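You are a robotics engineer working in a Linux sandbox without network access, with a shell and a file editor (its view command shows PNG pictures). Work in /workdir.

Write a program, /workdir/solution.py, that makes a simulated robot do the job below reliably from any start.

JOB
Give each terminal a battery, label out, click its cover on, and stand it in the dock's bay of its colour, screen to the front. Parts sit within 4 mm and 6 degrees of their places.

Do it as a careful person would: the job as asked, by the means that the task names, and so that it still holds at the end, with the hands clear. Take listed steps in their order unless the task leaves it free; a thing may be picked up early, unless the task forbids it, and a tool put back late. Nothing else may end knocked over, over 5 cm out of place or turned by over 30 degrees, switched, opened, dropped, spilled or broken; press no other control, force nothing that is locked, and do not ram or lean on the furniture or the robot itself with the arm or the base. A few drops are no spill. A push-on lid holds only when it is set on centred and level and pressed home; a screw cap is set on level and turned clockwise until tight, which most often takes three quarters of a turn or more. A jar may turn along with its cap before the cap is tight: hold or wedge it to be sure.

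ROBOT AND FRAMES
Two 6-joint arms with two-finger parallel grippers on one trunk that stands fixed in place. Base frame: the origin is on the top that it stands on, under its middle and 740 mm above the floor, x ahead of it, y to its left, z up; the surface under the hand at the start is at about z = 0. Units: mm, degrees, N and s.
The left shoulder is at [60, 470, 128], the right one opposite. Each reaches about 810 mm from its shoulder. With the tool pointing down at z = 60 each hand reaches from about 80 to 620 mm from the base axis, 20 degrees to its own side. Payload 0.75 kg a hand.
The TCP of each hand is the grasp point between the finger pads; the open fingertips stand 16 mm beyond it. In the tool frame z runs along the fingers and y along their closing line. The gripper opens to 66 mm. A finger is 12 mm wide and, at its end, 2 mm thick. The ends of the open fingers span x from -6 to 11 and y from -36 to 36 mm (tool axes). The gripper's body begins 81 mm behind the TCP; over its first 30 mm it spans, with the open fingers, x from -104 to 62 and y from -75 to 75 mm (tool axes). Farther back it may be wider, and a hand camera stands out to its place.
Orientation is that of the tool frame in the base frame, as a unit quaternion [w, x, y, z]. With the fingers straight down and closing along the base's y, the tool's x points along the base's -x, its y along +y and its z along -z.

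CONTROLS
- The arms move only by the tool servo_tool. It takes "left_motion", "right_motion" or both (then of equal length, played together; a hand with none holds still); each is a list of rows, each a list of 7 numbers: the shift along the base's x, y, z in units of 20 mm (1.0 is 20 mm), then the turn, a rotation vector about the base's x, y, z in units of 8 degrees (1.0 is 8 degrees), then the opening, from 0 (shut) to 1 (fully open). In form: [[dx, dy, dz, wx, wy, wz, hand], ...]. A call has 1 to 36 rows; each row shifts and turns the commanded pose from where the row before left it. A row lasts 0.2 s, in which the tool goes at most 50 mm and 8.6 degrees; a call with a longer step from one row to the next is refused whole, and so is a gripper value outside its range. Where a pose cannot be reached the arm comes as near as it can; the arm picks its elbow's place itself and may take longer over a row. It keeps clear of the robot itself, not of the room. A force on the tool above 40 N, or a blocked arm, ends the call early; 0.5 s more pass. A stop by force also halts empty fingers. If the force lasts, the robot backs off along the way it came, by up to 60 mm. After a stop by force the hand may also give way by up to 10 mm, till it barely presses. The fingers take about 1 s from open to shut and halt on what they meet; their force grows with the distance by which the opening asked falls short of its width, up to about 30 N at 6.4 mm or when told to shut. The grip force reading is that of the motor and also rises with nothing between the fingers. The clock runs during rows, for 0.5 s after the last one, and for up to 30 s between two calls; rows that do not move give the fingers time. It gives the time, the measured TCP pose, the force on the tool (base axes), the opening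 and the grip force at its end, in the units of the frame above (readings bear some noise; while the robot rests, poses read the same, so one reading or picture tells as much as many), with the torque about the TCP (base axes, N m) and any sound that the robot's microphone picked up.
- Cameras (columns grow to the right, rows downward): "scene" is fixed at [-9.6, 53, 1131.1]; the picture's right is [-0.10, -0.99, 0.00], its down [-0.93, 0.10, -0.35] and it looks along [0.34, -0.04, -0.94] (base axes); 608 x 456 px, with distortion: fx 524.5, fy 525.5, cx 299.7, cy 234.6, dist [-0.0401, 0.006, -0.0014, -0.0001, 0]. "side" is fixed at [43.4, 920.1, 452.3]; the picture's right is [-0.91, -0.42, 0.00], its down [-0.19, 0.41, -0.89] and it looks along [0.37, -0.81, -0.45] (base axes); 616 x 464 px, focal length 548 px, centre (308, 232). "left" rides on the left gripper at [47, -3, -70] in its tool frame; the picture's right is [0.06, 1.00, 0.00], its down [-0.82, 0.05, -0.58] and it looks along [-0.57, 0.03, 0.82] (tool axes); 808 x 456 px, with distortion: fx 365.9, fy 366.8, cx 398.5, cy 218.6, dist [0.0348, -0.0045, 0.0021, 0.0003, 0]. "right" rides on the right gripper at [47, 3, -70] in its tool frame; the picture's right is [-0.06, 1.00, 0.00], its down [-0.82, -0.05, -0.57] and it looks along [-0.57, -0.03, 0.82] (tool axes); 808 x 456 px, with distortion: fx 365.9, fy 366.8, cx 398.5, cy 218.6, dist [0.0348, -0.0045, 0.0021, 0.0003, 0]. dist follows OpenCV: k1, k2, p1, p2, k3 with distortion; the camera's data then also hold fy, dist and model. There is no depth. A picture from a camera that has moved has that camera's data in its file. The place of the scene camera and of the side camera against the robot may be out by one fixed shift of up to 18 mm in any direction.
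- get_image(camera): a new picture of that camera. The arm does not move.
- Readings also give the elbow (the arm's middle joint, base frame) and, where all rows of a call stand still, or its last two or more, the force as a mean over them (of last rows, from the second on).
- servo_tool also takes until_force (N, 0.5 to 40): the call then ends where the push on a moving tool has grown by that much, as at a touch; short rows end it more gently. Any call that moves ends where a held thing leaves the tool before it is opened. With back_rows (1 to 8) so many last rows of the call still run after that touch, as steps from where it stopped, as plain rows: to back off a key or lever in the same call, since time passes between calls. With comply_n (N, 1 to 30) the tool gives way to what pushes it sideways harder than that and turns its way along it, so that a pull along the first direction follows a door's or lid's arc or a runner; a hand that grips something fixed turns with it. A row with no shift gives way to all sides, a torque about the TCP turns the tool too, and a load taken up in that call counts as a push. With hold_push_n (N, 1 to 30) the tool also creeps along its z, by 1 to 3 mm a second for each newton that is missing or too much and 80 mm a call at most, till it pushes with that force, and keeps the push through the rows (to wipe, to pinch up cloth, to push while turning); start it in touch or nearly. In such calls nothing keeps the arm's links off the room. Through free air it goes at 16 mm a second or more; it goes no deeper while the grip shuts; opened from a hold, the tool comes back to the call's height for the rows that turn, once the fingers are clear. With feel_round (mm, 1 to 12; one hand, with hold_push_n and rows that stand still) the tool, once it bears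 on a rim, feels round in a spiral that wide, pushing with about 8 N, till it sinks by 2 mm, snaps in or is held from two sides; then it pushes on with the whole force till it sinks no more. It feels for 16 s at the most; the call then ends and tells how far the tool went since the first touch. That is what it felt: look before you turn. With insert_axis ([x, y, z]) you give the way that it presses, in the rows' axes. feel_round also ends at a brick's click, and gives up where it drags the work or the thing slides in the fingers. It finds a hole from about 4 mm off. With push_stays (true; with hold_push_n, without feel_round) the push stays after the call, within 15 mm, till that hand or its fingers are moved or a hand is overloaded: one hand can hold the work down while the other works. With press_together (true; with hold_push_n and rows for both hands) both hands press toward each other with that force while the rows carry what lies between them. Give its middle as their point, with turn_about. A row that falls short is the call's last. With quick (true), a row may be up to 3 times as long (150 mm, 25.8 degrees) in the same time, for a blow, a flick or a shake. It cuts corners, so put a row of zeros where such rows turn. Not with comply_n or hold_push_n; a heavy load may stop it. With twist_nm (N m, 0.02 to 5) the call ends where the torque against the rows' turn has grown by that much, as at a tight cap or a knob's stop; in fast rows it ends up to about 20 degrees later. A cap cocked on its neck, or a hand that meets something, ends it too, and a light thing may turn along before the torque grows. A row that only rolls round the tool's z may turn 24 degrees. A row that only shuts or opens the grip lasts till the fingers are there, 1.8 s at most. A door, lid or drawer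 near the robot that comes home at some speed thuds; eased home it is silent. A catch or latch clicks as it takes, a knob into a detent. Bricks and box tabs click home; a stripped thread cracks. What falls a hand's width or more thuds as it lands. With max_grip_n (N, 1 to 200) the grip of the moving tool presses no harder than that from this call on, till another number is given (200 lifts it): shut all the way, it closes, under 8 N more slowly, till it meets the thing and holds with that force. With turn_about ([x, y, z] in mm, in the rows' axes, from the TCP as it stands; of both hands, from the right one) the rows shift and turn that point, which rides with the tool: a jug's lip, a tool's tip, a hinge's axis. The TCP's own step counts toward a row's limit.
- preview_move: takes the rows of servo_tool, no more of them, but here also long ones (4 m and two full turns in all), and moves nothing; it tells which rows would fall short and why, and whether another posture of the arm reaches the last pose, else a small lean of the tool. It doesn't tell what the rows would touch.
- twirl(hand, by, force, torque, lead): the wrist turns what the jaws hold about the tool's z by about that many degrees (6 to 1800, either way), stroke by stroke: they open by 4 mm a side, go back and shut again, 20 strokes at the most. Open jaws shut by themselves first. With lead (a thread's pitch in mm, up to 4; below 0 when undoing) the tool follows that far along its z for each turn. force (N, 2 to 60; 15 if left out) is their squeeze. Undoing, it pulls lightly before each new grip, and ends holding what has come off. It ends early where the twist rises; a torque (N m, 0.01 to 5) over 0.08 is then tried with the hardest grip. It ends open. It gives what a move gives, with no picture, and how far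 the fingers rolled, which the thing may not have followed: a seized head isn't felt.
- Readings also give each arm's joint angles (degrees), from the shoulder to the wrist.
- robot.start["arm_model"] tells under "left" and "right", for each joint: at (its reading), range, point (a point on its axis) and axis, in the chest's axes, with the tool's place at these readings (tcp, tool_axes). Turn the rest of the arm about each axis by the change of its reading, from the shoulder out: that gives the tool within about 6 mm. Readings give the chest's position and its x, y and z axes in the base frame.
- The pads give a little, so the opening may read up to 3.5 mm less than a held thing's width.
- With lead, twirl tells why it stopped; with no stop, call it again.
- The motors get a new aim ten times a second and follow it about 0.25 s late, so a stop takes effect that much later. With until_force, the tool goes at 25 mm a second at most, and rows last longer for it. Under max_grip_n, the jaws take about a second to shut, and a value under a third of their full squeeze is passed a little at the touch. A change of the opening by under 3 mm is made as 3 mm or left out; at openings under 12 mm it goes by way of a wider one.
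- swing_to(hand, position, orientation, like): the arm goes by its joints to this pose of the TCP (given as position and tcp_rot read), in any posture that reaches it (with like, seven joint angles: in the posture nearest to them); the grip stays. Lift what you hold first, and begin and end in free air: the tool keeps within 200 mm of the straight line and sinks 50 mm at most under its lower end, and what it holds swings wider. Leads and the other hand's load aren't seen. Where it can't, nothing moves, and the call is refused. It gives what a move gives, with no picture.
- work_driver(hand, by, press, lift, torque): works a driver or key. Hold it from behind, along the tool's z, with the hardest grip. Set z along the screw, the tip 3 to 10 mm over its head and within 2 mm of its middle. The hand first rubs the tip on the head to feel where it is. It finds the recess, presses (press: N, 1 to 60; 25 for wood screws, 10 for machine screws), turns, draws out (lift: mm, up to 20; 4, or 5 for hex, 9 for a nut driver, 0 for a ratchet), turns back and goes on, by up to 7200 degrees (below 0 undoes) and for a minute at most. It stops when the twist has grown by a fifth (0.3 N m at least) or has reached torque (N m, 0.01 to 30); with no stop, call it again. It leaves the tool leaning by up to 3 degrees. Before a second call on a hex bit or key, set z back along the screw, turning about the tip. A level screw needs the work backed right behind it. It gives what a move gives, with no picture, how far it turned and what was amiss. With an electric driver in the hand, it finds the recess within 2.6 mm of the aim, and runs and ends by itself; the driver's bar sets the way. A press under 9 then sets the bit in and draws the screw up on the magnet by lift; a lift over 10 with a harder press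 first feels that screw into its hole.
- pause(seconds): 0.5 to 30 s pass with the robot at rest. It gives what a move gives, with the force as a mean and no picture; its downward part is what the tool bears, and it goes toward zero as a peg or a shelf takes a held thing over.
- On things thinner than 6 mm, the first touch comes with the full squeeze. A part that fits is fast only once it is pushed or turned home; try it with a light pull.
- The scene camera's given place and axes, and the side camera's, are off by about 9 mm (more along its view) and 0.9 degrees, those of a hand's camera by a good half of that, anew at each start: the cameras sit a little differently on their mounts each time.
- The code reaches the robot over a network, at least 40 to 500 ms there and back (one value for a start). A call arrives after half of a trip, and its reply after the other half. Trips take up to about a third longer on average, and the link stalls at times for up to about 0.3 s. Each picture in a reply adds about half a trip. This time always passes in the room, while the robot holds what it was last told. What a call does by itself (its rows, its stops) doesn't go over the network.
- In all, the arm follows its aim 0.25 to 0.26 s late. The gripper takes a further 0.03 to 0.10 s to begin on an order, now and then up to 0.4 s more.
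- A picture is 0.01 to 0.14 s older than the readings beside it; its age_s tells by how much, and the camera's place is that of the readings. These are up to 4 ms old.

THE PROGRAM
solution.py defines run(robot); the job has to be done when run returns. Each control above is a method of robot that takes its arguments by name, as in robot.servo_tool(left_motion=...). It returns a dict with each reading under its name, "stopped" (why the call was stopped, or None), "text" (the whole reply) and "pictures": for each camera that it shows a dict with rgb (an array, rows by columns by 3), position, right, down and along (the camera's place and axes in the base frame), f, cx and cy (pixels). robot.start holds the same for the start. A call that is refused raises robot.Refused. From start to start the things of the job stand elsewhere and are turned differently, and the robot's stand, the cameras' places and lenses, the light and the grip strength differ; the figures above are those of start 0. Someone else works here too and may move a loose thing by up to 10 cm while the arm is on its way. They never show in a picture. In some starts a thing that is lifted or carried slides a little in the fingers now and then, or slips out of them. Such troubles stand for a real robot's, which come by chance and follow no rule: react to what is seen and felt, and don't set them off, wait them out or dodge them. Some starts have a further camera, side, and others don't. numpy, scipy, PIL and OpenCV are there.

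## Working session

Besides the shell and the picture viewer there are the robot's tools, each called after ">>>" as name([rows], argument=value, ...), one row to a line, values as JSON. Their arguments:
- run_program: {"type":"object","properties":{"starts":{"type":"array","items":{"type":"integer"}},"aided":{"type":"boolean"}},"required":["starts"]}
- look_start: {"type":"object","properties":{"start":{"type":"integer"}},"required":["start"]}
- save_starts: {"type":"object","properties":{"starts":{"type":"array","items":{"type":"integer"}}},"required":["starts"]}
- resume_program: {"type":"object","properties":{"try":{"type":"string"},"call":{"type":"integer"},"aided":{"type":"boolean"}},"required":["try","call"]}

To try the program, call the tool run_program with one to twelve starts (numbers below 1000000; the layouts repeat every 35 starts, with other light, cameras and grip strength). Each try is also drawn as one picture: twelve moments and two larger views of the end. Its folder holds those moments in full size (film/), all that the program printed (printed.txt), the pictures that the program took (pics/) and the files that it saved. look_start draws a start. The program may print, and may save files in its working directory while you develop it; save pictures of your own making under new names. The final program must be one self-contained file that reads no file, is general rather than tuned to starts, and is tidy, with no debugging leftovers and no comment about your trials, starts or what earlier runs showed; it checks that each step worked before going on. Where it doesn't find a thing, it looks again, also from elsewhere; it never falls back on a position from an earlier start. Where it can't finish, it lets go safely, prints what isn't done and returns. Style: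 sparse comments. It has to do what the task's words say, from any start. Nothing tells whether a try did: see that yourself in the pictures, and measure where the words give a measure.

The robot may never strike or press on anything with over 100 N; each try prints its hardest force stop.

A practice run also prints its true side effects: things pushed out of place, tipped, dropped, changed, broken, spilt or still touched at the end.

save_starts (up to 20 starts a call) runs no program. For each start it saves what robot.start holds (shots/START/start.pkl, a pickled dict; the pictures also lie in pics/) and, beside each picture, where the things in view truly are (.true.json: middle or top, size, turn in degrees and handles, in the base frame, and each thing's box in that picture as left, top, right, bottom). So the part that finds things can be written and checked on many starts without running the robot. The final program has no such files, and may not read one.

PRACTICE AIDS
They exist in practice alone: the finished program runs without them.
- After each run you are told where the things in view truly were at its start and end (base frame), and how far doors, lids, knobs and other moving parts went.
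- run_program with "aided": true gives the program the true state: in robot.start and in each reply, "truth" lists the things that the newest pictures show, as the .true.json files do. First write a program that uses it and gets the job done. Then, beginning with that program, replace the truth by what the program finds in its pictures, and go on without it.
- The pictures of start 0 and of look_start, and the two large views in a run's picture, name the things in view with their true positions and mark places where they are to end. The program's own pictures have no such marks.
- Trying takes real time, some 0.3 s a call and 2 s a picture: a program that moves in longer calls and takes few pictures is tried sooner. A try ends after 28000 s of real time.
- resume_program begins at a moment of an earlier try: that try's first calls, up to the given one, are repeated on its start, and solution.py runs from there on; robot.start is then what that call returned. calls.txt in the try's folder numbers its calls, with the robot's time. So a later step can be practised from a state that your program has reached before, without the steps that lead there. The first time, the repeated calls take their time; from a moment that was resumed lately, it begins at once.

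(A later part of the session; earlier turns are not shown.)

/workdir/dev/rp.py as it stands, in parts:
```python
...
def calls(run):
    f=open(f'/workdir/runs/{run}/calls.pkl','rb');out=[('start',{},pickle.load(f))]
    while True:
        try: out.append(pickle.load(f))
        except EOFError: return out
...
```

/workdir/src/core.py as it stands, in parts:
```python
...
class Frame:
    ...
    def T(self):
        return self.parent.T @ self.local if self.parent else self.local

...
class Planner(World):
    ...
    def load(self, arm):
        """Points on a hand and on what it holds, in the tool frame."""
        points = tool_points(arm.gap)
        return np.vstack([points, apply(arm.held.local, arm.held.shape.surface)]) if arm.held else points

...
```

```bash
cd /workdir; sed -n 1,130p runs/033_start133/log.txt | cut -c1-200
```

```text
1     sag left [0. 0. 0. 0. 0. 0.] [-0.3  0.1  0.5  0.6 -0.4 -0. ]
2     sag right [0. 0. 0. 0. 0. 0.] [ 1.   0.4  1.  -1.2 -1.1  0.5]
3     sag left [-0.2  0.   0.4  0.5 -0.3 -0. ] [-0.1 -1.1  0.5  0.2 -0.4  0. ]
4 look l ++_++____+___ 1.9s
5     sag left [-0.3 -1.   0.8  0.7 -0.6 -0. ] [-0.2  1.1 -0.4 -0.1 -0.  -0.2]
6     sag right [ 1.   0.3  0.9 -1.1 -1.1  0.5] [-0.2 -0.6  0.1  0.  -0.2  0.1]
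7 look r +._+.+++_+++_ 1.8s
8     sag right [ 0.8 -0.3  1.  -1.1 -1.2  0.5] [ 0.6  0.4  0.7 -0.4 -0.6  1. ]
9     sag left [-0.5  0.1  0.5  0.7 -0.6 -0.1] [ 0.3 -1.   0.4  0.1  0.   0.5]
10 look l ++_++..._+.._ 0.6s
11     sag right [ 1.4  0.1  1.6 -1.5 -1.7  1.5] [-0.5 -0.5 -0.1  0.4  0.2 -0.7]
12 look r .._..+.+_++.+ 0.4s
13     sag left [-0.2 -0.9  0.8  0.7 -0.6  0.3] [-0.4 -0.4  0.2  0.4 -0.4 -0.3]
14 look l ++_+.+..+.+.. 0.7s
15     sag right [ 0.9 -0.4  1.6 -1.2 -1.6  0.8] [-0.2 -0.8  0.6  0.1 -0.9 -0.2]
16 look r .._+.++++++.+ 1.4s
17     sag left [-0.6 -1.2  1.   1.1 -0.9  0. ] [-0.2  0.4  0.3 -0.2 -0.7 -0.8]
18 look l ++_+.+...++.. 0.8s
19     sag right [ 0.7 -1.1  2.1 -1.1 -2.4  0.7] [-0.1  0.1  0.4  0.2 -0.5  0.2]
20 look r .._...++.++.. 0.6s
21     sag left [-0.7 -0.9  1.2  0.9 -1.5 -0.7] [ 0.2  0.1 -1.  -0.2  1.3  0.3]
22 look l ++_++...+.... 0.6s
23     sag right [ 0.7 -1.   2.5 -0.9 -2.9  0.8] [ 0.3  0.7 -1.2 -0.   1.5 -0. ]
24 look r +._...++.++++ 0.9s
25     sag left [-0.5 -0.8  0.4  0.8 -0.3 -0.4] [ 0.9  0.4 -0.5 -0.9  0.6  1.1]
26 look l ++_++........ 0.8s
27     sag right [ 0.9 -0.4  1.4 -1.  -1.5  0.8] [-0.7  0.3 -0.7  0.6  0.5 -0.9]
28 look r +._........++ 0.7s
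29     sag left [ 0.4 -0.5 -0.1 -0.1  0.2  0.6] [-1.6  0.2  0.9  1.3 -1.  -1.2]
30 look l .._+.+...+... 0.6s
31     sag right [ 0.2 -0.1  0.8 -0.5 -1.1  0. ] [ 1.1 -0.4  1.5 -1.1 -1.6  1.2]
32 look r .._..++.+++.. 0.7s
33     sag left [-1.2 -0.4  0.8  1.2 -0.7 -0.6] [ 2.3 -0.   0.  -1.9  0.1  0.9]
34 look l ..+.......... 0.7s
35     sag right [ 1.2 -0.4  2.2 -1.5 -2.6  1.1] [-2.4  0.  -0.8  2.6  1.1 -0.8]
36 look r ............. 0.6s
36 pick green terminal left [350.5 145.1   0.   -0.   -0.   80.2] [ -0.  -11.   20.  127.3 127.3   0. ]
37     sag right [-1.1 -0.4  1.5  1.  -1.6  0.3] [ 2.3  0.3 -0.3 -2.2  0.2  0.4]
38     sag left [ 1.1 -0.4  0.8 -0.7 -0.6  0.3] [-0.8 -0.2 -1.   0.6  0.5  0.4]
39 look l x+.+.....+... 0.8s
40     sag left [ 0.3 -0.5 -0.1 -0.1 -0.2  0.6] [-0.2  0.   0.   0.3  0.4 -0.1]
41 look l +..+......... 0.1s
41   align [-7.2  0.4  8.2] 0.4
42     sag left [ 0.1 -0.5 -0.1  0.1  0.1  0.5] [-0.1  0.   0.   0.   0.5 -0.5]
43 look l +..+......... 0.1s
43   align [-5.7 -0.6  8.7] 0.4
44     sag left [ 0.1 -0.5 -0.1  0.1  0.6  0.1] [-0.  -0.   0.   0.   0.3 -0.4]
45 look l +..+......... 0.1s
45   align [-4.3 -1.7  8.5] 0.4
46     sag left [ 0.  -0.5 -0.1  0.1  0.8 -0.3] [-0.   0.  -0.3  0.  -0.1 -0. ]
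47 look l +..+......... 0.1s
47   align [-4.1 -1.9  7.3] 0.4
48     sag left [ 0.  -0.5 -0.3  0.1  0.7 -0.3] [-0.   0.   0.  -0.1 -0.2  0. ]
49 look l +..+......... 0.1s
49   align [-4.  -2.1  6.8] 0.5
50     sag left [ 0.  -0.5 -0.3  0.1  0.6 -0.3] [-0.   0.   0.  -0.1 -0.   0. ]
51 look l +..+......... 0.1s
51   align [-4.2 -1.8  6.5] 0.4
52     sag left [ 0.  -0.5 -0.3 -0.   0.6 -0.3] [ 0.   0.   0.  -0.2  0.   0. ]
53 look l +..+......... 0.1s
53   align [-4.2 -1.6  6.3] 0.3
54     sag left [ 0.  -0.5 -0.3 -0.2  0.6 -0.3] [ 0.   0.   0.   0.  -0.1  0.1]
55 look l +..+......... 0.1s
55   align [-3.3 -0.8  6.2] 0.4
56     sag left [ 0.  -0.5 -0.3 -0.2  0.5 -0.2] [-0.   0.2  0.   0.2 -0.2  0. ]
57 look l +..+......... 0.1s
57   align [-4.4  0.5  3.6] 0.4
58     sag left [-0.  -0.4 -0.3 -0.   0.4 -0.2] [-0.   0.   0.2  0.1 -0.2  0.1]
59 look l +..+......... 0.1s
59   align [-4.4  0.5  3.5] 0.4
60     sag left [-0.  -0.4 -0.2  0.   0.4 -0.2] [-0.   0.   0.   0.1  0.   0.1]
61 look l +..+......... 0.1s
61   align [-4.3  0.5  3.5] 0.4
62     sag left [-0.  -0.4 -0.2  0.   0.4 -0.1] [-0.   0.   0.   0.   0.   0.1]
63 look l +..+......... 0.1s
63   align [-4.4  0.7  3.5] 0.2
64     sag left [-0.  -0.4 -0.2  0.1  0.4 -0. ] [-0.   0.   0.1  0.   0.   0. ]
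65 look l +..+......... 0.1s
65   align [-4.3  0.6  3.5] 0.3
66     sag left [-0.  -0.4 -0.2  0.1  0.4 -0. ] [-0.1  0.   0.1  0.   0.   0. ]
67 look l +..+......... 0.1s
67   align [-4.3  0.6  3.5] 0.3
68     sag left [-0.1 -0.4 -0.1  0.1  0.4 -0. ] [-0.   0.   0.   0.   0.2  0. ]
69 look l +..+......... 0.1s
69   align [-4.2  0.6  3.5] 0.3
70     sag left [-0.1 -0.4 -0.1  0.1  0.5 -0. ] [-0.1  0.   0.   0.   0.3 -0. ]
71 look l +..+......... 0.1s
71   align [-4.3  0.4  3.6] 0.4
72     sag left [-0.1 -0.4 -0.1  0.1  0.7 -0.1] [-0.1  0.   0.   0.   0.  -0.1]
73 look l +..+......... 0.1s
73   align [-3.6 -0.3  3.5] 0.1
74     sag left [-0.2 -0.4 -0.1  0.1  0.7 -0.1] [-0.1  0.   0.   0.   0.  -0.1]
75 look l +..+......... 0.1s
75   align [-3.4 -0.3  3.6] 0.1
75 SETBACK the left arm does not settle
78     sag left [-0.2 -0.4 -0.1  0.1  0.7 -0.2] [ 0.  -1.  -0.1  0.  -0.   0. ]
78 pick green terminal left [352.3 144.2   0.1   0.1   0.1  80.1] [ -0.  -11.   20.  127.3 127.3   0. ]
79     sag left [-0.2 -1.3 -0.1  0.1  0.7 -0.2] [ 0.   0.   0.1 -0.   0.1  0. ]
80 look l ++.+.....+... 0.1s
81     sag left [-0.2 -1.3 -0.1  0.1  0.8 -0.2] [-0.1 -0.   0.3  0.   0.1 -0.1]
82 look l +..+.....+... 0.1s
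82   align [-3.9  1.2  2.4] 0.4
83     sag left [-0.2 -1.3  0.1  0.1  0.8 -0.2] [-0.  -0.1  0.1 -0.   0.  -0. ]
84 look l +..+......... 0.1s
84   align [-2.8  0.3  3.4] 0.2
85     sag left [-0.3 -1.4  0.2  0.1  0.8 -0.3] [-0.1 -0.1  0.2 -0.   0.  -0.1]
86 look l +..+......... 0.1s
86   align [-2.6  0.2  3.4] 0.2
87     sag left [-0.3 -1.5  0.3  0.1  0.8 -0.3] [-0.1  0.1 -0.3  0.   0.  -0.2]
88 look l +..+......... 0.1s
88   align [-1.  -1.6  3.4] 0.2
89     sag left [-0.4 -1.4  0.   0.1  0.8 -0.5] [0. 0. 0. 0. 0. 0.]
90 look l +..+......... 0.1s
90   align [-0.5 -1.   1.9] 0.0
91     sag left [-0.4 -1.4  0.   0.1  0.9 -0.5] [ 0.   0.   0.  -0.2 -0.1  0. ]
92 look l +..+......... 0.1s
92   align [-1.9 -0.1  0.1] 0.2
93 clasp green terminal 55.4
94     sag left [-0.4 -1.4  0.  -0.   0.8 -0.5] [-0.  -0.3 -0.2 -0.2  0.   0. ]
95 look l +..+.....+... 0.1s
95 held [ 1.5  0.   0.  -0.1  0.2  0.1]
95 put green terminal [110. -70.   0.   0.   0. -60.]
96     sag left [-0.4 -1.7 -0.1 -0.1  0.8 -0.5] [-0.3 -0.4  1.   1.3 -2.  -0.5]
97 look l ...+..x...... 0.2s
98     sag left [-0.7 -2.   0.8  1.1 -1.1 -1. ] [ 0.   0.   0.3  0.1 -0.  -0.1]
99 look l ...+..x...... 0.2s
102     sag left [-0.7 -2.   1.   1.2 -1.1 -1. ] [ 0.  -1.   0.8  0.  -0.4  0. ]
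103 look l ...+..+...... 0.2s
103 pick battery right [295.8 -46.2  -0.1   0.   -0.  -25.4] [   0.     3.    26.   127.3 -127.3   -0. ]
104     sag left [-0.7 -3.   1.8  1.2 -1.4 -1. ] [ 0.3  1.7 -1.5 -0.5  2.6  0.5]
```

```bash
cd /workdir; cat tmp/raw.py | head -40; cat tmp/one.py | head -30
```

```text
from rp import *
out,cols,sc=sys.argv[1],int(sys.argv[2]),float(sys.argv[3]);ims=[];cache={}
for a in sys.argv[4:]:
    if 'start' in a: run=a;L=calls(run);continue
    im=list(L[int(a)][2]['pictures'].values())[0]['rgb'][...,::-1].copy();im=cv2.resize(im,None,fx=sc,fy=sc);cv2.putText(im,a,(4,16),0,.6,(0,255,255));ims.append(im)
while len(ims)%cols: ims.append(ims[0]*0)
cv2.imwrite(out,np.vstack([np.hstack(ims[i:i+cols]) for i in range(0,len(ims),cols)]))
from rp import *
ims=[]
for a in sys.argv[1:]:
    run,n,name=a.split(':');n=int(n);w,arm=at(run,n)
    ts=[t for t in w.things if t.name.startswith(name) and t.known]
    t=min(ts,key=lambda t:np.linalg.norm((t.T-arm.T)[:3,3]))
    fit=C.View.fit;got=[]
    def f(s,shape,exp,*aa,**k):
        r=fit(s,shape,exp,*aa,**k)
        if shape is t.shape and r and np.linalg.norm((arm.camera@exp-t.T)[:3,3])<6: got.append((arm.camera@exp@C.pose(r.shift[:3],r.shift[3:]),r));print(a,r.shift,'%.2f'%r.quality)
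        return r
    C.View.fit=f;v=w.look(arm);C.View.fit=fit
    ims.append(fitshow(w,arm,v,t,got[0][0],float(os.environ.get("S",1.5))))
ims+=[ims[0]*0]*(len(ims)%2)
cv2.imwrite("/workdir/tmp/m.png",np.vstack([np.hstack(ims[i:i+2]) for i in range(0,len(ims),2)]))
```

```bash
cd /workdir; cat tmp/rp.py 2>/dev/null || cat dev/rp.py; cat > tmp/mnt.py <<'E'
from rp import *
from scipy.spatial.transform import Rotation as Ro
run=sys.argv[1]
L=calls(run)
for i,c in enumerate(L):
    if i==0 or c[0]!='get_image': continue
    r=c[2]
    for n,p in r['pictures'].items():
        if n not in ('left','right'): continue
        w,x,y,z=r[n+'_tcp_rot'] if n+'_tcp_rot' in r else (None,)*4
        if w is None:
            r0=[q[2] for q in L[1:i] if q[0]=='servo_tool'][-1]
        else: r0=r
        w,x,y,z=r0[n+'_tcp_rot'];R=Ro.from_quat([x,y,z,w]).as_matrix()
        d=R.T@(np.array(p['position'])-r0[n+'_position'])
        if i<int(sys.argv[2]): print(i,n,d,np.array(r0[n+'_position']),w is None, p.get('age_s'))
E
./py tmp/mnt.py 033_start133 100
```

```text
import sys,pickle,time,os;sys.path[:0]=['/workdir/src','/workdir/dev']
import core as C,numpy as np,cv2
from draw import overlay
np.set_printoptions(precision=1,suppress=True,linewidth=200)
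class Fake:
    def get_image(s,camera): return s.next
def calls(run):
    f=open(f'/workdir/runs/{run}/calls.pkl','rb');out=[('start',{},pickle.load(f))]
    while True:
        try: out.append(pickle.load(f))
        except EOFError: return out
from st import restore
def at(run,n,L=None):
    """world just before picture call n, the arm"""
    L=L or calls(run);r=Fake();r.start=L[0][2];w=C.Job(r);restore(C,w,f'/workdir/runs/{run}/{n:04d}.state');r.next=L[n][2]
    return w,getattr(w,L[n][1]['camera'])
def survey(run,each=None):
    L=calls(run);r=Fake();r.start=L[0][2];w=C.Job(r)
    for n,(name,k,rep) in enumerate(L):
        if name=='servo_tool':
            for a in w.arms: a.read(rep)
        elif name=='get_image':
            r.next=rep;w.n=n;arm=getattr(w,k['camera']);v=w.look(arm,survey=True)
            if each: each(w,arm,v,n)
    return w
def marks(w): return ''.join({True:'+',False:'x',None:'.'}[t.seen] if t.known else '_' for t in w.things)
def fitshow(w,arm,view,t,T=None,scale=2,reach=6):
    """edges of thing t at pose T: green hit, red no contrast, yellow off; blue = found"""
    M=C.inverse(arm.camera)@(t.T if T is None else T)
    i,pts,px,nm,al=view.edge_points(t.shape,M,w.occluders(arm,t));off,con=view.find_edges(t.shape.feature[i],px,nm,al,reach)
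    im=cv2.resize(np.clip(view.rgb*1.3,0,255).astype(np.uint8)[...,::-1],None,fx=scale,fy=scale)
    for p,n,o,c in zip(px,nm,off,con):
        P=lambda q:tuple(((q+.5)*scale).astype(int))
        cv2.circle(im,P(p),2,(0,0,255) if c<.25 else (0,255,255) if abs(o)>2 else (0,255,0),-1)
        if c>=.25 and abs(o)>2: cv2.circle(im,P(p+o*n),1,(255,80,0),-1)
    return im
4 left [ 39.8  -2.1 -60.4] [269.3 237.4 286.8] False 0.106
7 right [ 46.    2.7 -69.8] [ 267.5 -237.9  287.4] False 0.081
10 left [ 40.1  -2.3 -60.5] [219.9 305.2 269.1] False 0.09
12 right [ 46.6   2.8 -70. ] [ 213.9 -320.   278.4] False 0.091
14 left [ 40.5  -1.6 -60.5] [197.2 221.2 268.8] False 0.103
16 right [ 46.5   2.3 -69.9] [ 201.3 -233.   283.8] False 0.089
18 left [ 40.9  -1.5 -60.3] [194.6 220.2 274.9] False 0.091
20 right [ 47.4   2.  -69.3] [ 201.9 -234.5  287.5] False 0.075
22 left [ 40.   -2.4 -60.7] [303.6 321.2 265. ] False 0.078
24 right [ 46.2   2.9 -69.7] [ 298.9 -339.4  277.9] False 0.1
26 left [ 40.3  -3.  -60.6] [390.  373.5 267.7] False 0.106
28 right [ 46.8   3.7 -69.8] [ 378.3 -387.2  276.1] False 0.098
30 left [ 40.8  -1.4 -60.2] [110.8 251.1 278.7] False 0.084
32 right [ 46.9   2.  -69.5] [ 120.2 -265.   285.2] False 0.076
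34 left [ 41.5  -3.3 -60.3] [282.1 463.7 276.4] False 0.083
36 right [ 47.7   3.5 -69.7] [ 272.9 -479.3  286.5] False 0.097
39 left [ 40.   -2.7 -60.4] [357.2 140.2  58.1] False 0.077
41 left [ 40.1  -2.3 -59.8] [362.9 135.1  35.2] False 0.105
43 left [ 39.9  -2.9 -60.1] [361.4 136.4  34.5] False 0.087
45 left [ 40.1  -2.7 -60.3] [360.2 137.1  34.7] False 0.092
47 left [ 40.1  -2.6 -60.1] [360.  137.3  36. ] False 0.094
49 left [ 40.3  -2.8 -60.2] [360.  137.5  36.4] False 0.089
51 left [ 40.2  -2.8 -60.5] [360.1 137.2  36.5] False 0.084
53 left [ 40.1  -2.7 -60.6] [360.1 137.   36.7] False 0.087
55 left [ 40.1  -2.6 -60.3] [359.2 136.2  37.1] False 0.095
57 left [ 40.5  -2.7 -60.3] [360.5 134.9  16.4] False 0.079
59 left [ 40.5  -2.5 -60.3] [360.5 134.9  16.5] False 0.091
61 left [ 40.5  -2.6 -60.4] [360.5 134.9  16.5] False 0.076
63 left [ 40.2  -2.9 -60.5] [360.4 134.9  16.5] False 0.091
65 left [ 40.4  -2.9 -60.4] [360.4 134.9  16.6] False 0.08
67 left [ 40.4  -2.9 -60.4] [360.4 134.9  16.6] False 0.099
69 left [ 40.3  -2.9 -60.5] [360.4 134.9  16.6] False 0.094
71 left [ 40.4  -2.8 -60.3] [360.4 134.9  16.6] False 0.096
73 left [ 40.   -2.9 -60.2] [359.4 135.8  16.8] False 0.094
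75 left [ 40.   -2.9 -60.2] [359.3 135.8  16.7] False 0.103
80 left [ 39.9  -2.6 -60.4] [359.6 134.4  72.9] False 0.083
82 left [ 40.4  -2.7 -60.1] [360.2 134.2  41.3] False 0.087
84 left [ 40.5  -2.6 -60.4] [359. 135.  40.] False 0.082
86 left [ 40.6  -2.7 -60.3] [358.8 135.2  40.1] False 0.094
88 left [ 40.4  -2.7 -60.2] [357.2 137.   16.8] False 0.081
90 left [ 40.   -2.5 -60.2] [356.4 136.2  18.4] False 0.096
92 left [ 40.   -3.  -60.3] [357.7 135.7  20. ] False 0.091
95 left [ 40.4  -2.7 -60.5] [355.1 137.3  52.5] False 0.087
97 left [ 41.3  -1.6 -60.1] [ 84.4 -80.   48.4] False 0.093
99 left [ 41.5  -1.6 -60.2] [ 88.7 -82.6  20.9] False 0.095
```

```bash
cd /workdir; cat > tmp/mnt2.py <<'E'
from rp import *
import glob
from scipy.spatial.transform import Rotation as Ro
def show(tag,r):
    out=[]
    for n in ('left','right'):
        p=r['pictures'][n];w,x,y,z=r[n+'_tcp_rot'];R=Ro.from_quat([x,y,z,w]).as_matrix()
        d=R.T@(np.array(p['position'])-r[n+'_position'])
        e=Ro.from_matrix(R.T@np.c_[p['right'],p['down'],p['along']]).as_euler('ZYX',degrees=True)
        out.append('%s %s f%.0f %s'%(d,e,p['f'],p['rgb'].shape[:2]))
    print(tag,*out)
for f in sorted(glob.glob('/workdir/shots/*/start.pkl'),key=lambda s:int(s.split('/')[-2])):
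    if int(f.split('/')[-2])>=int(sys.argv[1]): show(f.split('/')[-2],pickle.load(open(f,'rb')))
if len(sys.argv)>2:
  for f in sorted(glob.glob('/workdir/runs/*/calls.pkl')):
    show(f.split('/')[-2],pickle.load(open(f,'rb')))
E
./py tmp/mnt2.py 0 1
```

```text
0 [ 46.3  -3.4 -69.4] [ 86.4   0.  -35.2] f366 (456, 808) [ 46.6   3.4 -69.6] [ 93.3   0.  -35.1] f366 (456, 808)
1 [ 48.1  -3.4 -69.4] [ 86.6  -0.  -35.1] f366 (456, 808) [ 46.8   2.4 -69.6] [ 93.5  -0.  -35. ] f366 (456, 808)
2 [ 46.4  -2.5 -69.4] [ 86.7  -0.  -35.1] f366 (456, 808) [ 47.5   3.4 -69.5] [ 93.5   0.1 -35.1] f366 (456, 808)
3 [ 47.6  -2.1 -69.6] [ 86.6  -0.1 -35.2] f366 (456, 808) [ 47.7   2.4 -69.7] [ 93.4   0.1 -35.1] f366 (456, 808)
4 [ 47.1  -3.3 -69.3] [ 86.5   0.  -35.2] f366 (456, 808) [ 46.4   3.5 -69.6] [ 93.3   0.  -35.2] f366 (456, 808)
5 [ 47.3  -3.5 -69.3] [ 86.4  -0.  -35.2] f366 (456, 808) [ 46.3   2.7 -69.7] [ 93.3   0.1 -35.2] f366 (456, 808)
6 [ 47.5  -2.  -69.5] [ 86.5  -0.1 -35. ] f366 (456, 808) [ 48.1   2.8 -69.7] [ 93.5  -0.  -35. ] f366 (456, 808)
7 [ 46.8  -2.3 -69.7] [ 86.5   0.1 -35.2] f366 (456, 808) [ 48.1   3.2 -69.4] [ 93.4   0.2 -35.2] f366 (456, 808)
8 [ 46.9  -2.3 -69.9] [ 86.5  -0.  -35.1] f366 (456, 808) [ 47.6   3.3 -69.6] [ 93.3   0.  -35.2] f366 (456, 808)
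9 [ 47.3  -2.1 -69.6] [ 86.5   0.1 -35. ] f366 (456, 808) [ 48.    2.6 -69.7] [ 93.5   0.1 -35. ] f366 (456, 808)
10 [ 47.7  -2.3 -69.5] [ 86.5  -0.1 -35. ] f366 (456, 808) [ 47.7   2.5 -69.7] [ 93.4  -0.1 -35. ] f366 (456, 808)
11 [ 46.9  -3.4 -69.9] [ 86.5   0.2 -35. ] f366 (456, 808) [ 46.7   3.2 -69.3] [ 93.5   0.1 -35.1] f366 (456, 808)
12 [ 47.3  -3.6 -69.6] [ 86.6   0.1 -35.1] f366 (456, 808) [ 46.8   2.6 -69.7] [ 93.5   0.1 -35.1] f366 (456, 808)
13 [ 48.6  -2.7 -69.5] [ 86.5  -0.1 -35.1] f366 (456, 808) [ 47.3   2.2 -69.4] [ 93.4  -0.  -35.1] f366 (456, 808)
14 [ 47.8  -3.2 -69.7] [ 86.6  -0.  -35. ] f366 (456, 808) [ 47.2   2.4 -69.6] [ 93.4  -0.  -35.1] f366 (456, 808)
15 [ 47.1  -1.8 -69.6] [ 86.6   0.  -35. ] f366 (456, 808) [ 48.1   2.9 -69.3] [ 93.5   0.  -34.9] f366 (456, 808)
16 [ 46.8  -3.4 -69.6] [ 86.5   0.  -35.2] f366 (456, 808) [ 46.6   3.1 -69.4] [ 93.5   0.1 -35.2] f366 (456, 808)
17 [ 47.8  -3.2 -69.6] [ 86.6  -0.1 -35.1] f366 (456, 808) [ 46.8   2.3 -69.5] [ 93.3   0.1 -35.1] f366 (456, 808)
18 [ 46.5  -3.6 -69.4] [ 86.5   0.  -35.2] f366 (456, 808) [ 46.4   3.3 -69.6] [ 93.4   0.1 -35.1] f366 (456, 808)
19 [ 47.2  -4.  -69.5] [ 86.5   0.  -35.2] f366 (456, 808) [ 46.5   2.7 -69.4] [ 93.4  -0.  -35.1] f366 (456, 808)
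20 [ 47.8  -3.1 -69.4] [ 86.6   0.1 -35.1] f366 (456, 808) [ 47.4   2.2 -69.4] [ 93.5   0.1 -35.2] f366 (456, 808)
21 [ 47.8  -3.8 -69.5] [ 86.6   0.  -35.1] f366 (456, 808) [ 46.6   2.1 -69.4] [ 93.3  -0.  -35.2] f366 (456, 808)
22 [ 48.3  -2.6 -69.3] [ 86.5  -0.2 -35.1] f366 (456, 808) [ 47.2   1.7 -69.7] [ 93.4  -0.1 -35.1] f366 (456, 808)
23 [ 47.9  -3.2 -69.4] [ 86.6   0.  -35.1] f366 (456, 808) [ 47.2   2.1 -69.7] [ 93.6   0.1 -35.1] f366 (456, 808)
24 [ 47.8  -3.4 -69.5] [ 86.6   0.1 -35.2] f366 (456, 808) [ 46.9   2.1 -69.3] [ 93.4   0.1 -35.2] f366 (456, 808)
25 [ 47.4  -3.7 -69.6] [ 86.5  -0.  -35.1] f366 (456, 808) [ 46.8   2.9 -69.7] [ 93.5  -0.1 -35.1] f366 (456, 808)
26 [ 46.8  -3.1 -69.7] [ 86.5   0.  -35.2] f366 (456, 808) [ 47.2   3.4 -69.8] [ 93.4   0.1 -35.2] f366 (456, 808)
27 [ 47.6  -2.3 -69.6] [ 86.6   0.  -35.1] f366 (456, 808) [ 48.1   2.8 -69.6] [ 93.4   0.1 -35. ] f366 (456, 808)
28 [ 46.7  -2.9 -69.7] [ 86.5   0.  -35.2] f366 (456, 808) [ 46.8   3.7 -69.3] [ 93.4   0.1 -35.2] f366 (456, 808)
29 [ 47.8  -3.  -69.8] [ 86.5  -0.1 -35.1] f366 (456, 808) [ 47.1   2.3 -69.9] [ 93.3  -0.1 -35. ] f366 (456, 808)
30 [ 47.8  -3.2 -69.5] [ 86.7   0.  -35.1] f366 (456, 808) [ 47.2   2.3 -69.7] [ 93.6   0.  -35.1] f366 (456, 808)
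31 [ 47.3  -1.8 -69.4] [ 86.6  -0.  -35. ] f366 (456, 808) [ 48.2   2.7 -69.4] [ 93.4   0.  -35.1] f366 (456, 808)
32 [ 48.2  -2.9 -69.5] [ 86.6   0.1 -35.1] f366 (456, 808) [ 47.4   2.  -69.3] [ 93.4   0.1 -35.1] f366 (456, 808)
33 [ 46.4  -3.2 -70. ] [ 86.5   0.1 -34.9] f366 (456, 808) [ 47.1   3.3 -69.6] [ 93.3   0.1 -35. ] f366 (456, 808)
34 [ 47.9  -3.5 -69.3] [ 86.6   0.1 -35.1] f366 (456, 808) [ 46.8   2.1 -69.5] [ 93.4   0.1 -35. ] f366 (456, 808)
026_start79 [ 46.8  -2.3 -69.6] [ 86.5   0.  -35.1] f366 (456, 808) [ 47.6   3.1 -69.5] [ 93.4   0.  -35.1] f366 (456, 808)
026_start81 [ 47.1  -3.7 -69.5] [ 86.6   0.1 -35.1] f366 (456, 808) [ 46.5   3.  -69.4] [ 93.4  -0.  -35. ] f366 (456, 808)
026_start82 [ 46.9  -2.4 -69.6] [ 86.5  -0.  -35.2] f366 (456, 808) [ 47.7   3.6 -69.7] [ 93.4  -0.1 -35.1] f366 (456, 808)
026_start84 [ 48.1  -2.8 -69.4] [ 86.4   0.1 -35. ] f366 (456, 808) [ 47.3   1.8 -69.4] [ 93.3  -0.  -35. ] f366 (456, 808)
026_start85 [ 48.5  -2.4 -68.9] [ 86.5   0.  -35.1] f366 (456, 808) [ 48.    2.8 -69.5] [ 93.5   0.1 -35.1] f366 (456, 808)
026_start87 [ 47.2  -2.1 -69.6] [ 86.5   0.1 -35.1] f366 (456, 808) [ 47.9   3.2 -69.7] [ 93.3   0.1 -35.1] f366 (456, 808)
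026_start88 [ 46.4  -2.7 -69.3] [ 86.5  -0.  -35.1] f366 (456, 808) [ 47.2   3.7 -69.6] [ 93.4   0.1 -35.1] f366 (456, 808)
026_start89 [ 47.9  -3.  -69.5] [ 86.5   0.1 -35.1] f366 (456, 808) [ 47.4   2.3 -69.6] [ 93.4   0.1 -35. ] f366 (456, 808)
026_start91 [ 47.5  -1.7 -69.6] [ 86.6  -0.  -35.1] f366 (456, 808) [ 48.3   3.1 -69.7] [ 93.4   0.  -35.1] f366 (456, 808)
026_start93 [ 48.   -3.4 -69.7] [ 86.6  -0.  -35. ] f366 (456, 808) [ 47.2   2.2 -69.7] [ 93.5   0.  -35. ] f366 (456, 808)
026_start94 [ 47.8  -2.3 -69.7] [ 86.4  -0.1 -35.2] f366 (456, 808) [ 47.8   2.3 -69.5] [ 93.2   0.  -35.1] f366 (456, 808)
026_start96 [ 47.8  -3.4 -69.2] [ 86.7  -0.1 -35.2] f366 (456, 808) [ 47.2   2.1 -69.1] [ 93.5  -0.  -35.1] f366 (456, 808)
027_start100 [ 47.3  -2.1 -69.4] [ 86.5  -0.  -35. ] f366 (456, 808) [ 47.6   3.  -69.4] [ 93.3  -0.  -35. ] f366 (456, 808)
027_start101 [ 47.8  -3.2 -69.9] [ 86.5  -0.1 -35.2] f366 (456, 808) [ 47.1   2.4 -69.6] [ 93.5  -0.1 -35.1] f366 (456, 808)
027_start102 [ 47.4  -1.9 -69.6] [ 86.6  -0.  -35.1] f366 (456, 808) [ 48.2   2.6 -69.5] [ 93.5  -0.  -35.2] f366 (456, 808)
027_start103 [ 46.8  -3.4 -69.3] [ 86.6  -0.1 -35. ] f366 (456, 808) [ 46.8   3.4 -69.4] [ 93.4  -0.1 -35. ] f366 (456, 808)
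027_start16 [ 46.8  -3.4 -69.6] [ 86.5   0.  -35.2] f366 (456, 808) [ 46.6   3.1 -69.4] [ 93.5   0.1 -35.2] f366 (456, 808)
027_start2 [ 46.4  -2.5 -69.4] [ 86.7  -0.  -35.1] f366 (456, 808) [ 47.5   3.4 -69.5] [ 93.5   0.1 -35.1] f366 (456, 808)
027_start22 [ 48.3  -2.6 -69.3] [ 86.5  -0.2 -35.1] f366 (456, 808) [ 47.2   1.7 -69.7] [ 93.4  -0.1 -35.1] f366 (456, 808)
027_start36 [ 46.6  -3.6 -68.8] [ 86.5  -0.2 -35.1] f366 (456, 808) [ 46.9   2.9 -69.7] [ 93.4  -0.1 -35.1] f366 (456, 808)
027_start69 [ 47.6  -2.2 -69.3] [ 86.5   0.1 -35. ] f366 (456, 808) [ 47.9   2.6 -69.4] [ 93.3   0.1 -35.1] f366 (456, 808)
027_start85 [ 48.5  -2.4 -68.9] [ 86.5   0.  -35.1] f366 (456, 808) [ 48.    2.8 -69.5] [ 93.5   0.1 -35.1] f366 (456, 808)
027_start97 [ 47.9  -2.4 -69.5] [ 86.6   0.  -35.1] f366 (456, 808) [ 47.8   2.2 -69.6] [ 93.5  -0.  -35. ] f366 (456, 808)
027_start98 [ 46.7  -2.5 -69.8] [ 86.7  -0.1 -35.1] f366 (456, 808) [ 47.4   3.1 -69.5] [ 93.5   0.  -35.1] f366 (456, 808)
029_start0 [ 46.3  -3.4 -69.4] [ 86.4   0.  -35.2] f366 (456, 808) [ 46.6   3.4 -69.6] [ 93.3   0.  -35.1] f366 (456, 808)
029_start12 [ 47.3  -3.6 -69.6] [ 86.6   0.1 -35.1] f366 (456, 808) [ 46.8   2.6 -69.7] [ 93.5   0.1 -35.1] f366 (456, 808)
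029_start20 [ 47.8  -3.1 -69.4] [ 86.6   0.1 -35.1] f366 (456, 808) [ 47.4   2.2 -69.4] [ 93.5   0.1 -35.2] f366 (456, 808)
029_start5 [ 47.3  -3.5 -69.3] [ 86.4  -0.  -35.2] f366 (456, 808) [ 46.3   2.7 -69.7] [ 93.3   0.1 -35.2] f366 (456, 808)
030_start104 [ 47.4  -1.8 -69.4] [ 86.6   0.  -35.1] f366 (456, 808) [ 48.    2.9 -69.8] [ 93.5  -0.  -35. ] f366 (456, 808)
030_start105 [ 47.9  -3.5 -69.8] [ 86.5   0.  -35.2] f366 (456, 808) [ 46.9   2.3 -69.8] [ 93.3  -0.  -35.2] f366 (456, 808)
030_start106 [ 48.2  -2.8 -69.6] [ 86.6   0.  -35.1] f366 (456, 808) [ 47.2   2.3 -69.8] [ 93.5  -0.  -35.1] f366 (456, 808)
030_start107 [ 48.   -3.2 -69.4] [ 86.6  -0.  -35.1] f366 (456, 808) [ 47.4   2.2 -69.3] [ 93.4  -0.2 -35.1] f366 (456, 808)
030_start108 [ 46.8  -2.1 -69.6] [ 86.5  -0.  -35. ] f366 (456, 808) [ 48.    3.3 -69.6] [ 93.5  -0.  -35.1] f366 (456, 808)
030_start109 [ 47.6  -1.9 -69.4] [ 86.5  -0.1 -35.1] f366 (456, 808) [ 48.1   2.6 -69.6] [ 93.3  -0.  -35.2] f366 (456, 808)
030_start110 [ 47.3  -2.1 -69.6] [ 86.6  -0.1 -35.1] f366 (456, 808) [ 47.8   2.8 -69.5] [ 93.4  -0.1 -35.2] f366 (456, 808)
030_start111 [ 46.7  -2.9 -69.7] [ 86.5   0.  -35.1] f366 (456, 808) [ 47.    3.5 -69.5] [ 93.4   0.  -35. ] f366 (456, 808)
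030_start16 [ 46.8  -3.4 -69.6] [ 86.5   0.  -35.2] f366 (456, 808) [ 46.6   3.1 -69.4] [ 93.5   0.1 -35.2] f366 (456, 808)
030_start22 [ 48.3  -2.6 -69.3] [ 86.5  -0.2 -35.1] f366 (456, 808) [ 47.2   1.7 -69.7] [ 93.4  -0.1 -35.1] f366 (456, 808)
030_start36 [ 46.6  -3.6 -68.8] [ 86.5  -0.2 -35.1] f366 (456, 808) [ 46.9   2.9 -69.7] [ 93.4  -0.1 -35.1] f366 (456, 808)
030_start98 [ 46.7  -2.5 -69.8] [ 86.7  -0.1 -35.1] f366 (456, 808) [ 47.4   3.1 -69.5] [ 93.5   0.  -35.1] f366 (456, 808)
031_start112 [ 47.4  -3.8 -69.3] [ 86.5   0.1 -35. ] f366 (456, 808) [ 46.5   2.7 -69.4] [ 93.4   0.1 -35. ] f366 (456, 808)
031_start113 [ 47.6  -2.1 -69.8] [ 86.5   0.1 -35.2] f366 (456, 808) [ 48.2   3.  -69.5] [ 93.4  -0.  -35.1] f366 (456, 808)
031_start114 [ 46.9  -3.  -69.3] [ 86.6  -0.  -35.1] f366 (456, 808) [ 47.4   3.2 -69.5] [ 93.4   0.  -35.2] f366 (456, 808)
031_start115 [ 47.9  -2.5 -69.7] [ 86.5   0.  -35.1] f366 (456, 808) [ 47.4   2.2 -69.7] [ 93.4   0.  -35.1] f366 (456, 808)
031_start116 [ 48.1  -3.4 -69.6] [ 86.6   0.  -35.2] f366 (456, 808) [ 46.9   1.7 -69.7] [ 93.4   0.  -35.1] f366 (456, 808)
031_start117 [ 47.3  -2.1 -69.5] [ 86.5   0.  -35. ] f366 (456, 808) [ 48.2   3.2 -69.4] [ 93.4  -0.1 -35. ] f366 (456, 808)
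031_start118 [ 48.1  -3.3 -69.5] [ 86.5   0.  -35.1] f366 (456, 808) [ 47.    2.3 -69.5] [ 93.5   0.  -35.1] f366 (456, 808)
031_start119 [ 47.7  -2.3 -69.6] [ 86.5   0.1 -35.1] f366 (456, 808) [ 48.1   2.5 -69.4] [ 93.3   0.  -35.1] f366 (456, 808)
031_start120 [ 47.8  -2.4 -69.8] [ 86.4  -0.  -35. ] f366 (456, 808) [ 47.9   2.5 -69.7] [ 93.4  -0.  -35.1] f366 (456, 808)
031_start121 [ 47.2  -1.8 -69.7] [ 86.5  -0.1 -35.1] f366 (456, 808) [ 48.1   3.2 -69.6] [ 93.3  -0.  -35.2] f366 (456, 808)
031_start122 [ 47.   -2.  -69.6] [ 86.5  -0.  -35.1] f366 (456, 808) [ 47.9   3.4 -69.5] [ 93.4   0.1 -35.1] f366 (456, 808)
031_start123 [ 46.   -2.4 -68.5] [ 86.5   0.  -35. ] f366 (456, 808) [ 47.4   3.3 -69.4] [ 93.4   0.1 -35. ] f366 (456, 808)
033_start126 [ 46.4  -3.1 -69.7] [ 86.6   0.1 -35.1] f366 (456, 808) [ 47.3   3.7 -69.9] [ 93.5  -0.  -35.2] f366 (456, 808)
033_start128 [ 47.1  -2.  -69.7] [ 86.7   0.1 -35.2] f366 (456, 808) [ 48.3   2.9 -69.4] [ 93.5   0.1 -35.2] f366 (456, 808)
033_start130 [ 46.9  -3.4 -69.5] [ 86.5   0.  -35.1] f366 (456, 808) [ 46.5   2.9 -69.8] [ 93.5   0.1 -35. ] f366 (456, 808)
033_start133 [ 40.5  -2.9 -60.4] [ 86.5  -0.  -35.1] f366 (456, 808) [ 47.    3.4 -69.5] [ 93.4   0.  -35.1] f366 (456, 808)
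033_start135 [ 47.   -2.2 -69.5] [ 86.6  -0.  -35.2] f366 (456, 808) [ 48.2   3.1 -69.7] [ 93.5  -0.  -35.1] f366 (456, 808)
```

>>> save_starts(starts=[1000,1001,1002,1003,1004,1005,1006,1007,1008,1009,1010,1011,1012,1013,1014,1015,1016,1017,1018,1019])

```text
shots/1000: start.pkl, pics/000_scene.true.json, pics/000_right.true.json, pics/000_left.true.json, pics/000_side.true.json
shots/1001: start.pkl, pics/000_scene.true.json, pics/000_right.true.json, pics/000_left.true.json, pics/000_side.true.json
shots/1002: start.pkl, pics/000_scene.true.json, pics/000_right.true.json, pics/000_left.true.json, pics/000_side.true.json
shots/1003: start.pkl, pics/000_scene.true.json, pics/000_right.true.json, pics/000_left.true.json, pics/000_side.true.json
shots/1004: start.pkl, pics/000_scene.true.json, pics/000_right.true.json, pics/000_left.true.json, pics/000_side.true.json
shots/1005: start.pkl, pics/000_scene.true.json, pics/000_right.true.json, pics/000_left.true.json, pics/000_side.true.json
shots/1006: start.pkl, pics/000_scene.true.json, pics/000_right.true.json, pics/000_left.true.json, pics/000_side.true.json
shots/1007: start.pkl, pics/000_scene.true.json, pics/000_right.true.json, pics/000_left.true.json, pics/000_side.true.json
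shots/1008: start.pkl, pics/000_scene.true.json, pics/000_right.true.json, pics/000_left.true.json, pics/000_side.true.json
shots/1009: start.pkl, pics/000_scene.true.json, pics/000_right.true.json, pics/000_left.true.json, pics/000_side.true.json
shots/1010: start.pkl, pics/000_scene.true.json, pics/000_right.true.json, pics/000_left.true.json, pics/000_side.true.json
shots/1011: start.pkl, pics/000_scene.true.json, pics/000_right.true.json, pics/000_left.true.json, pics/000_side.true.json
shots/1012: start.pkl, pics/000_scene.true.json, pics/000_right.true.json, pics/000_left.true.json, pics/000_side.true.json
shots/1013: start.pkl, pics/000_scene.true.json, pics/000_right.true.json, pics/000_left.true.json, pics/000_side.true.json
shots/1014: start.pkl, pics/000_scene.true.json, pics/000_right.true.json, pics/000_left.true.json, pics/000_side.true.json
shots/1015: start.pkl, pics/000_scene.true.json, pics/000_right.true.json, pics/000_left.true.json, pics/000_side.true.json
shots/1016: start.pkl, pics/000_scene.true.json, pics/000_right.true.json, pics/000_left.true.json, pics/000_side.true.json
shots/1017: start.pkl, pics/000_scene.true.json, pics/000_right.true.json, pics/000_left.true.json, pics/000_side.true.json
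shots/1018: start.pkl, pics/000_scene.true.json, pics/000_right.true.json, pics/000_left.true.json, pics/000_side.true.json
shots/1019: start.pkl, pics/000_scene.true.json, pics/000_right.true.json, pics/000_left.true.json, pics/000_side.true.json
```

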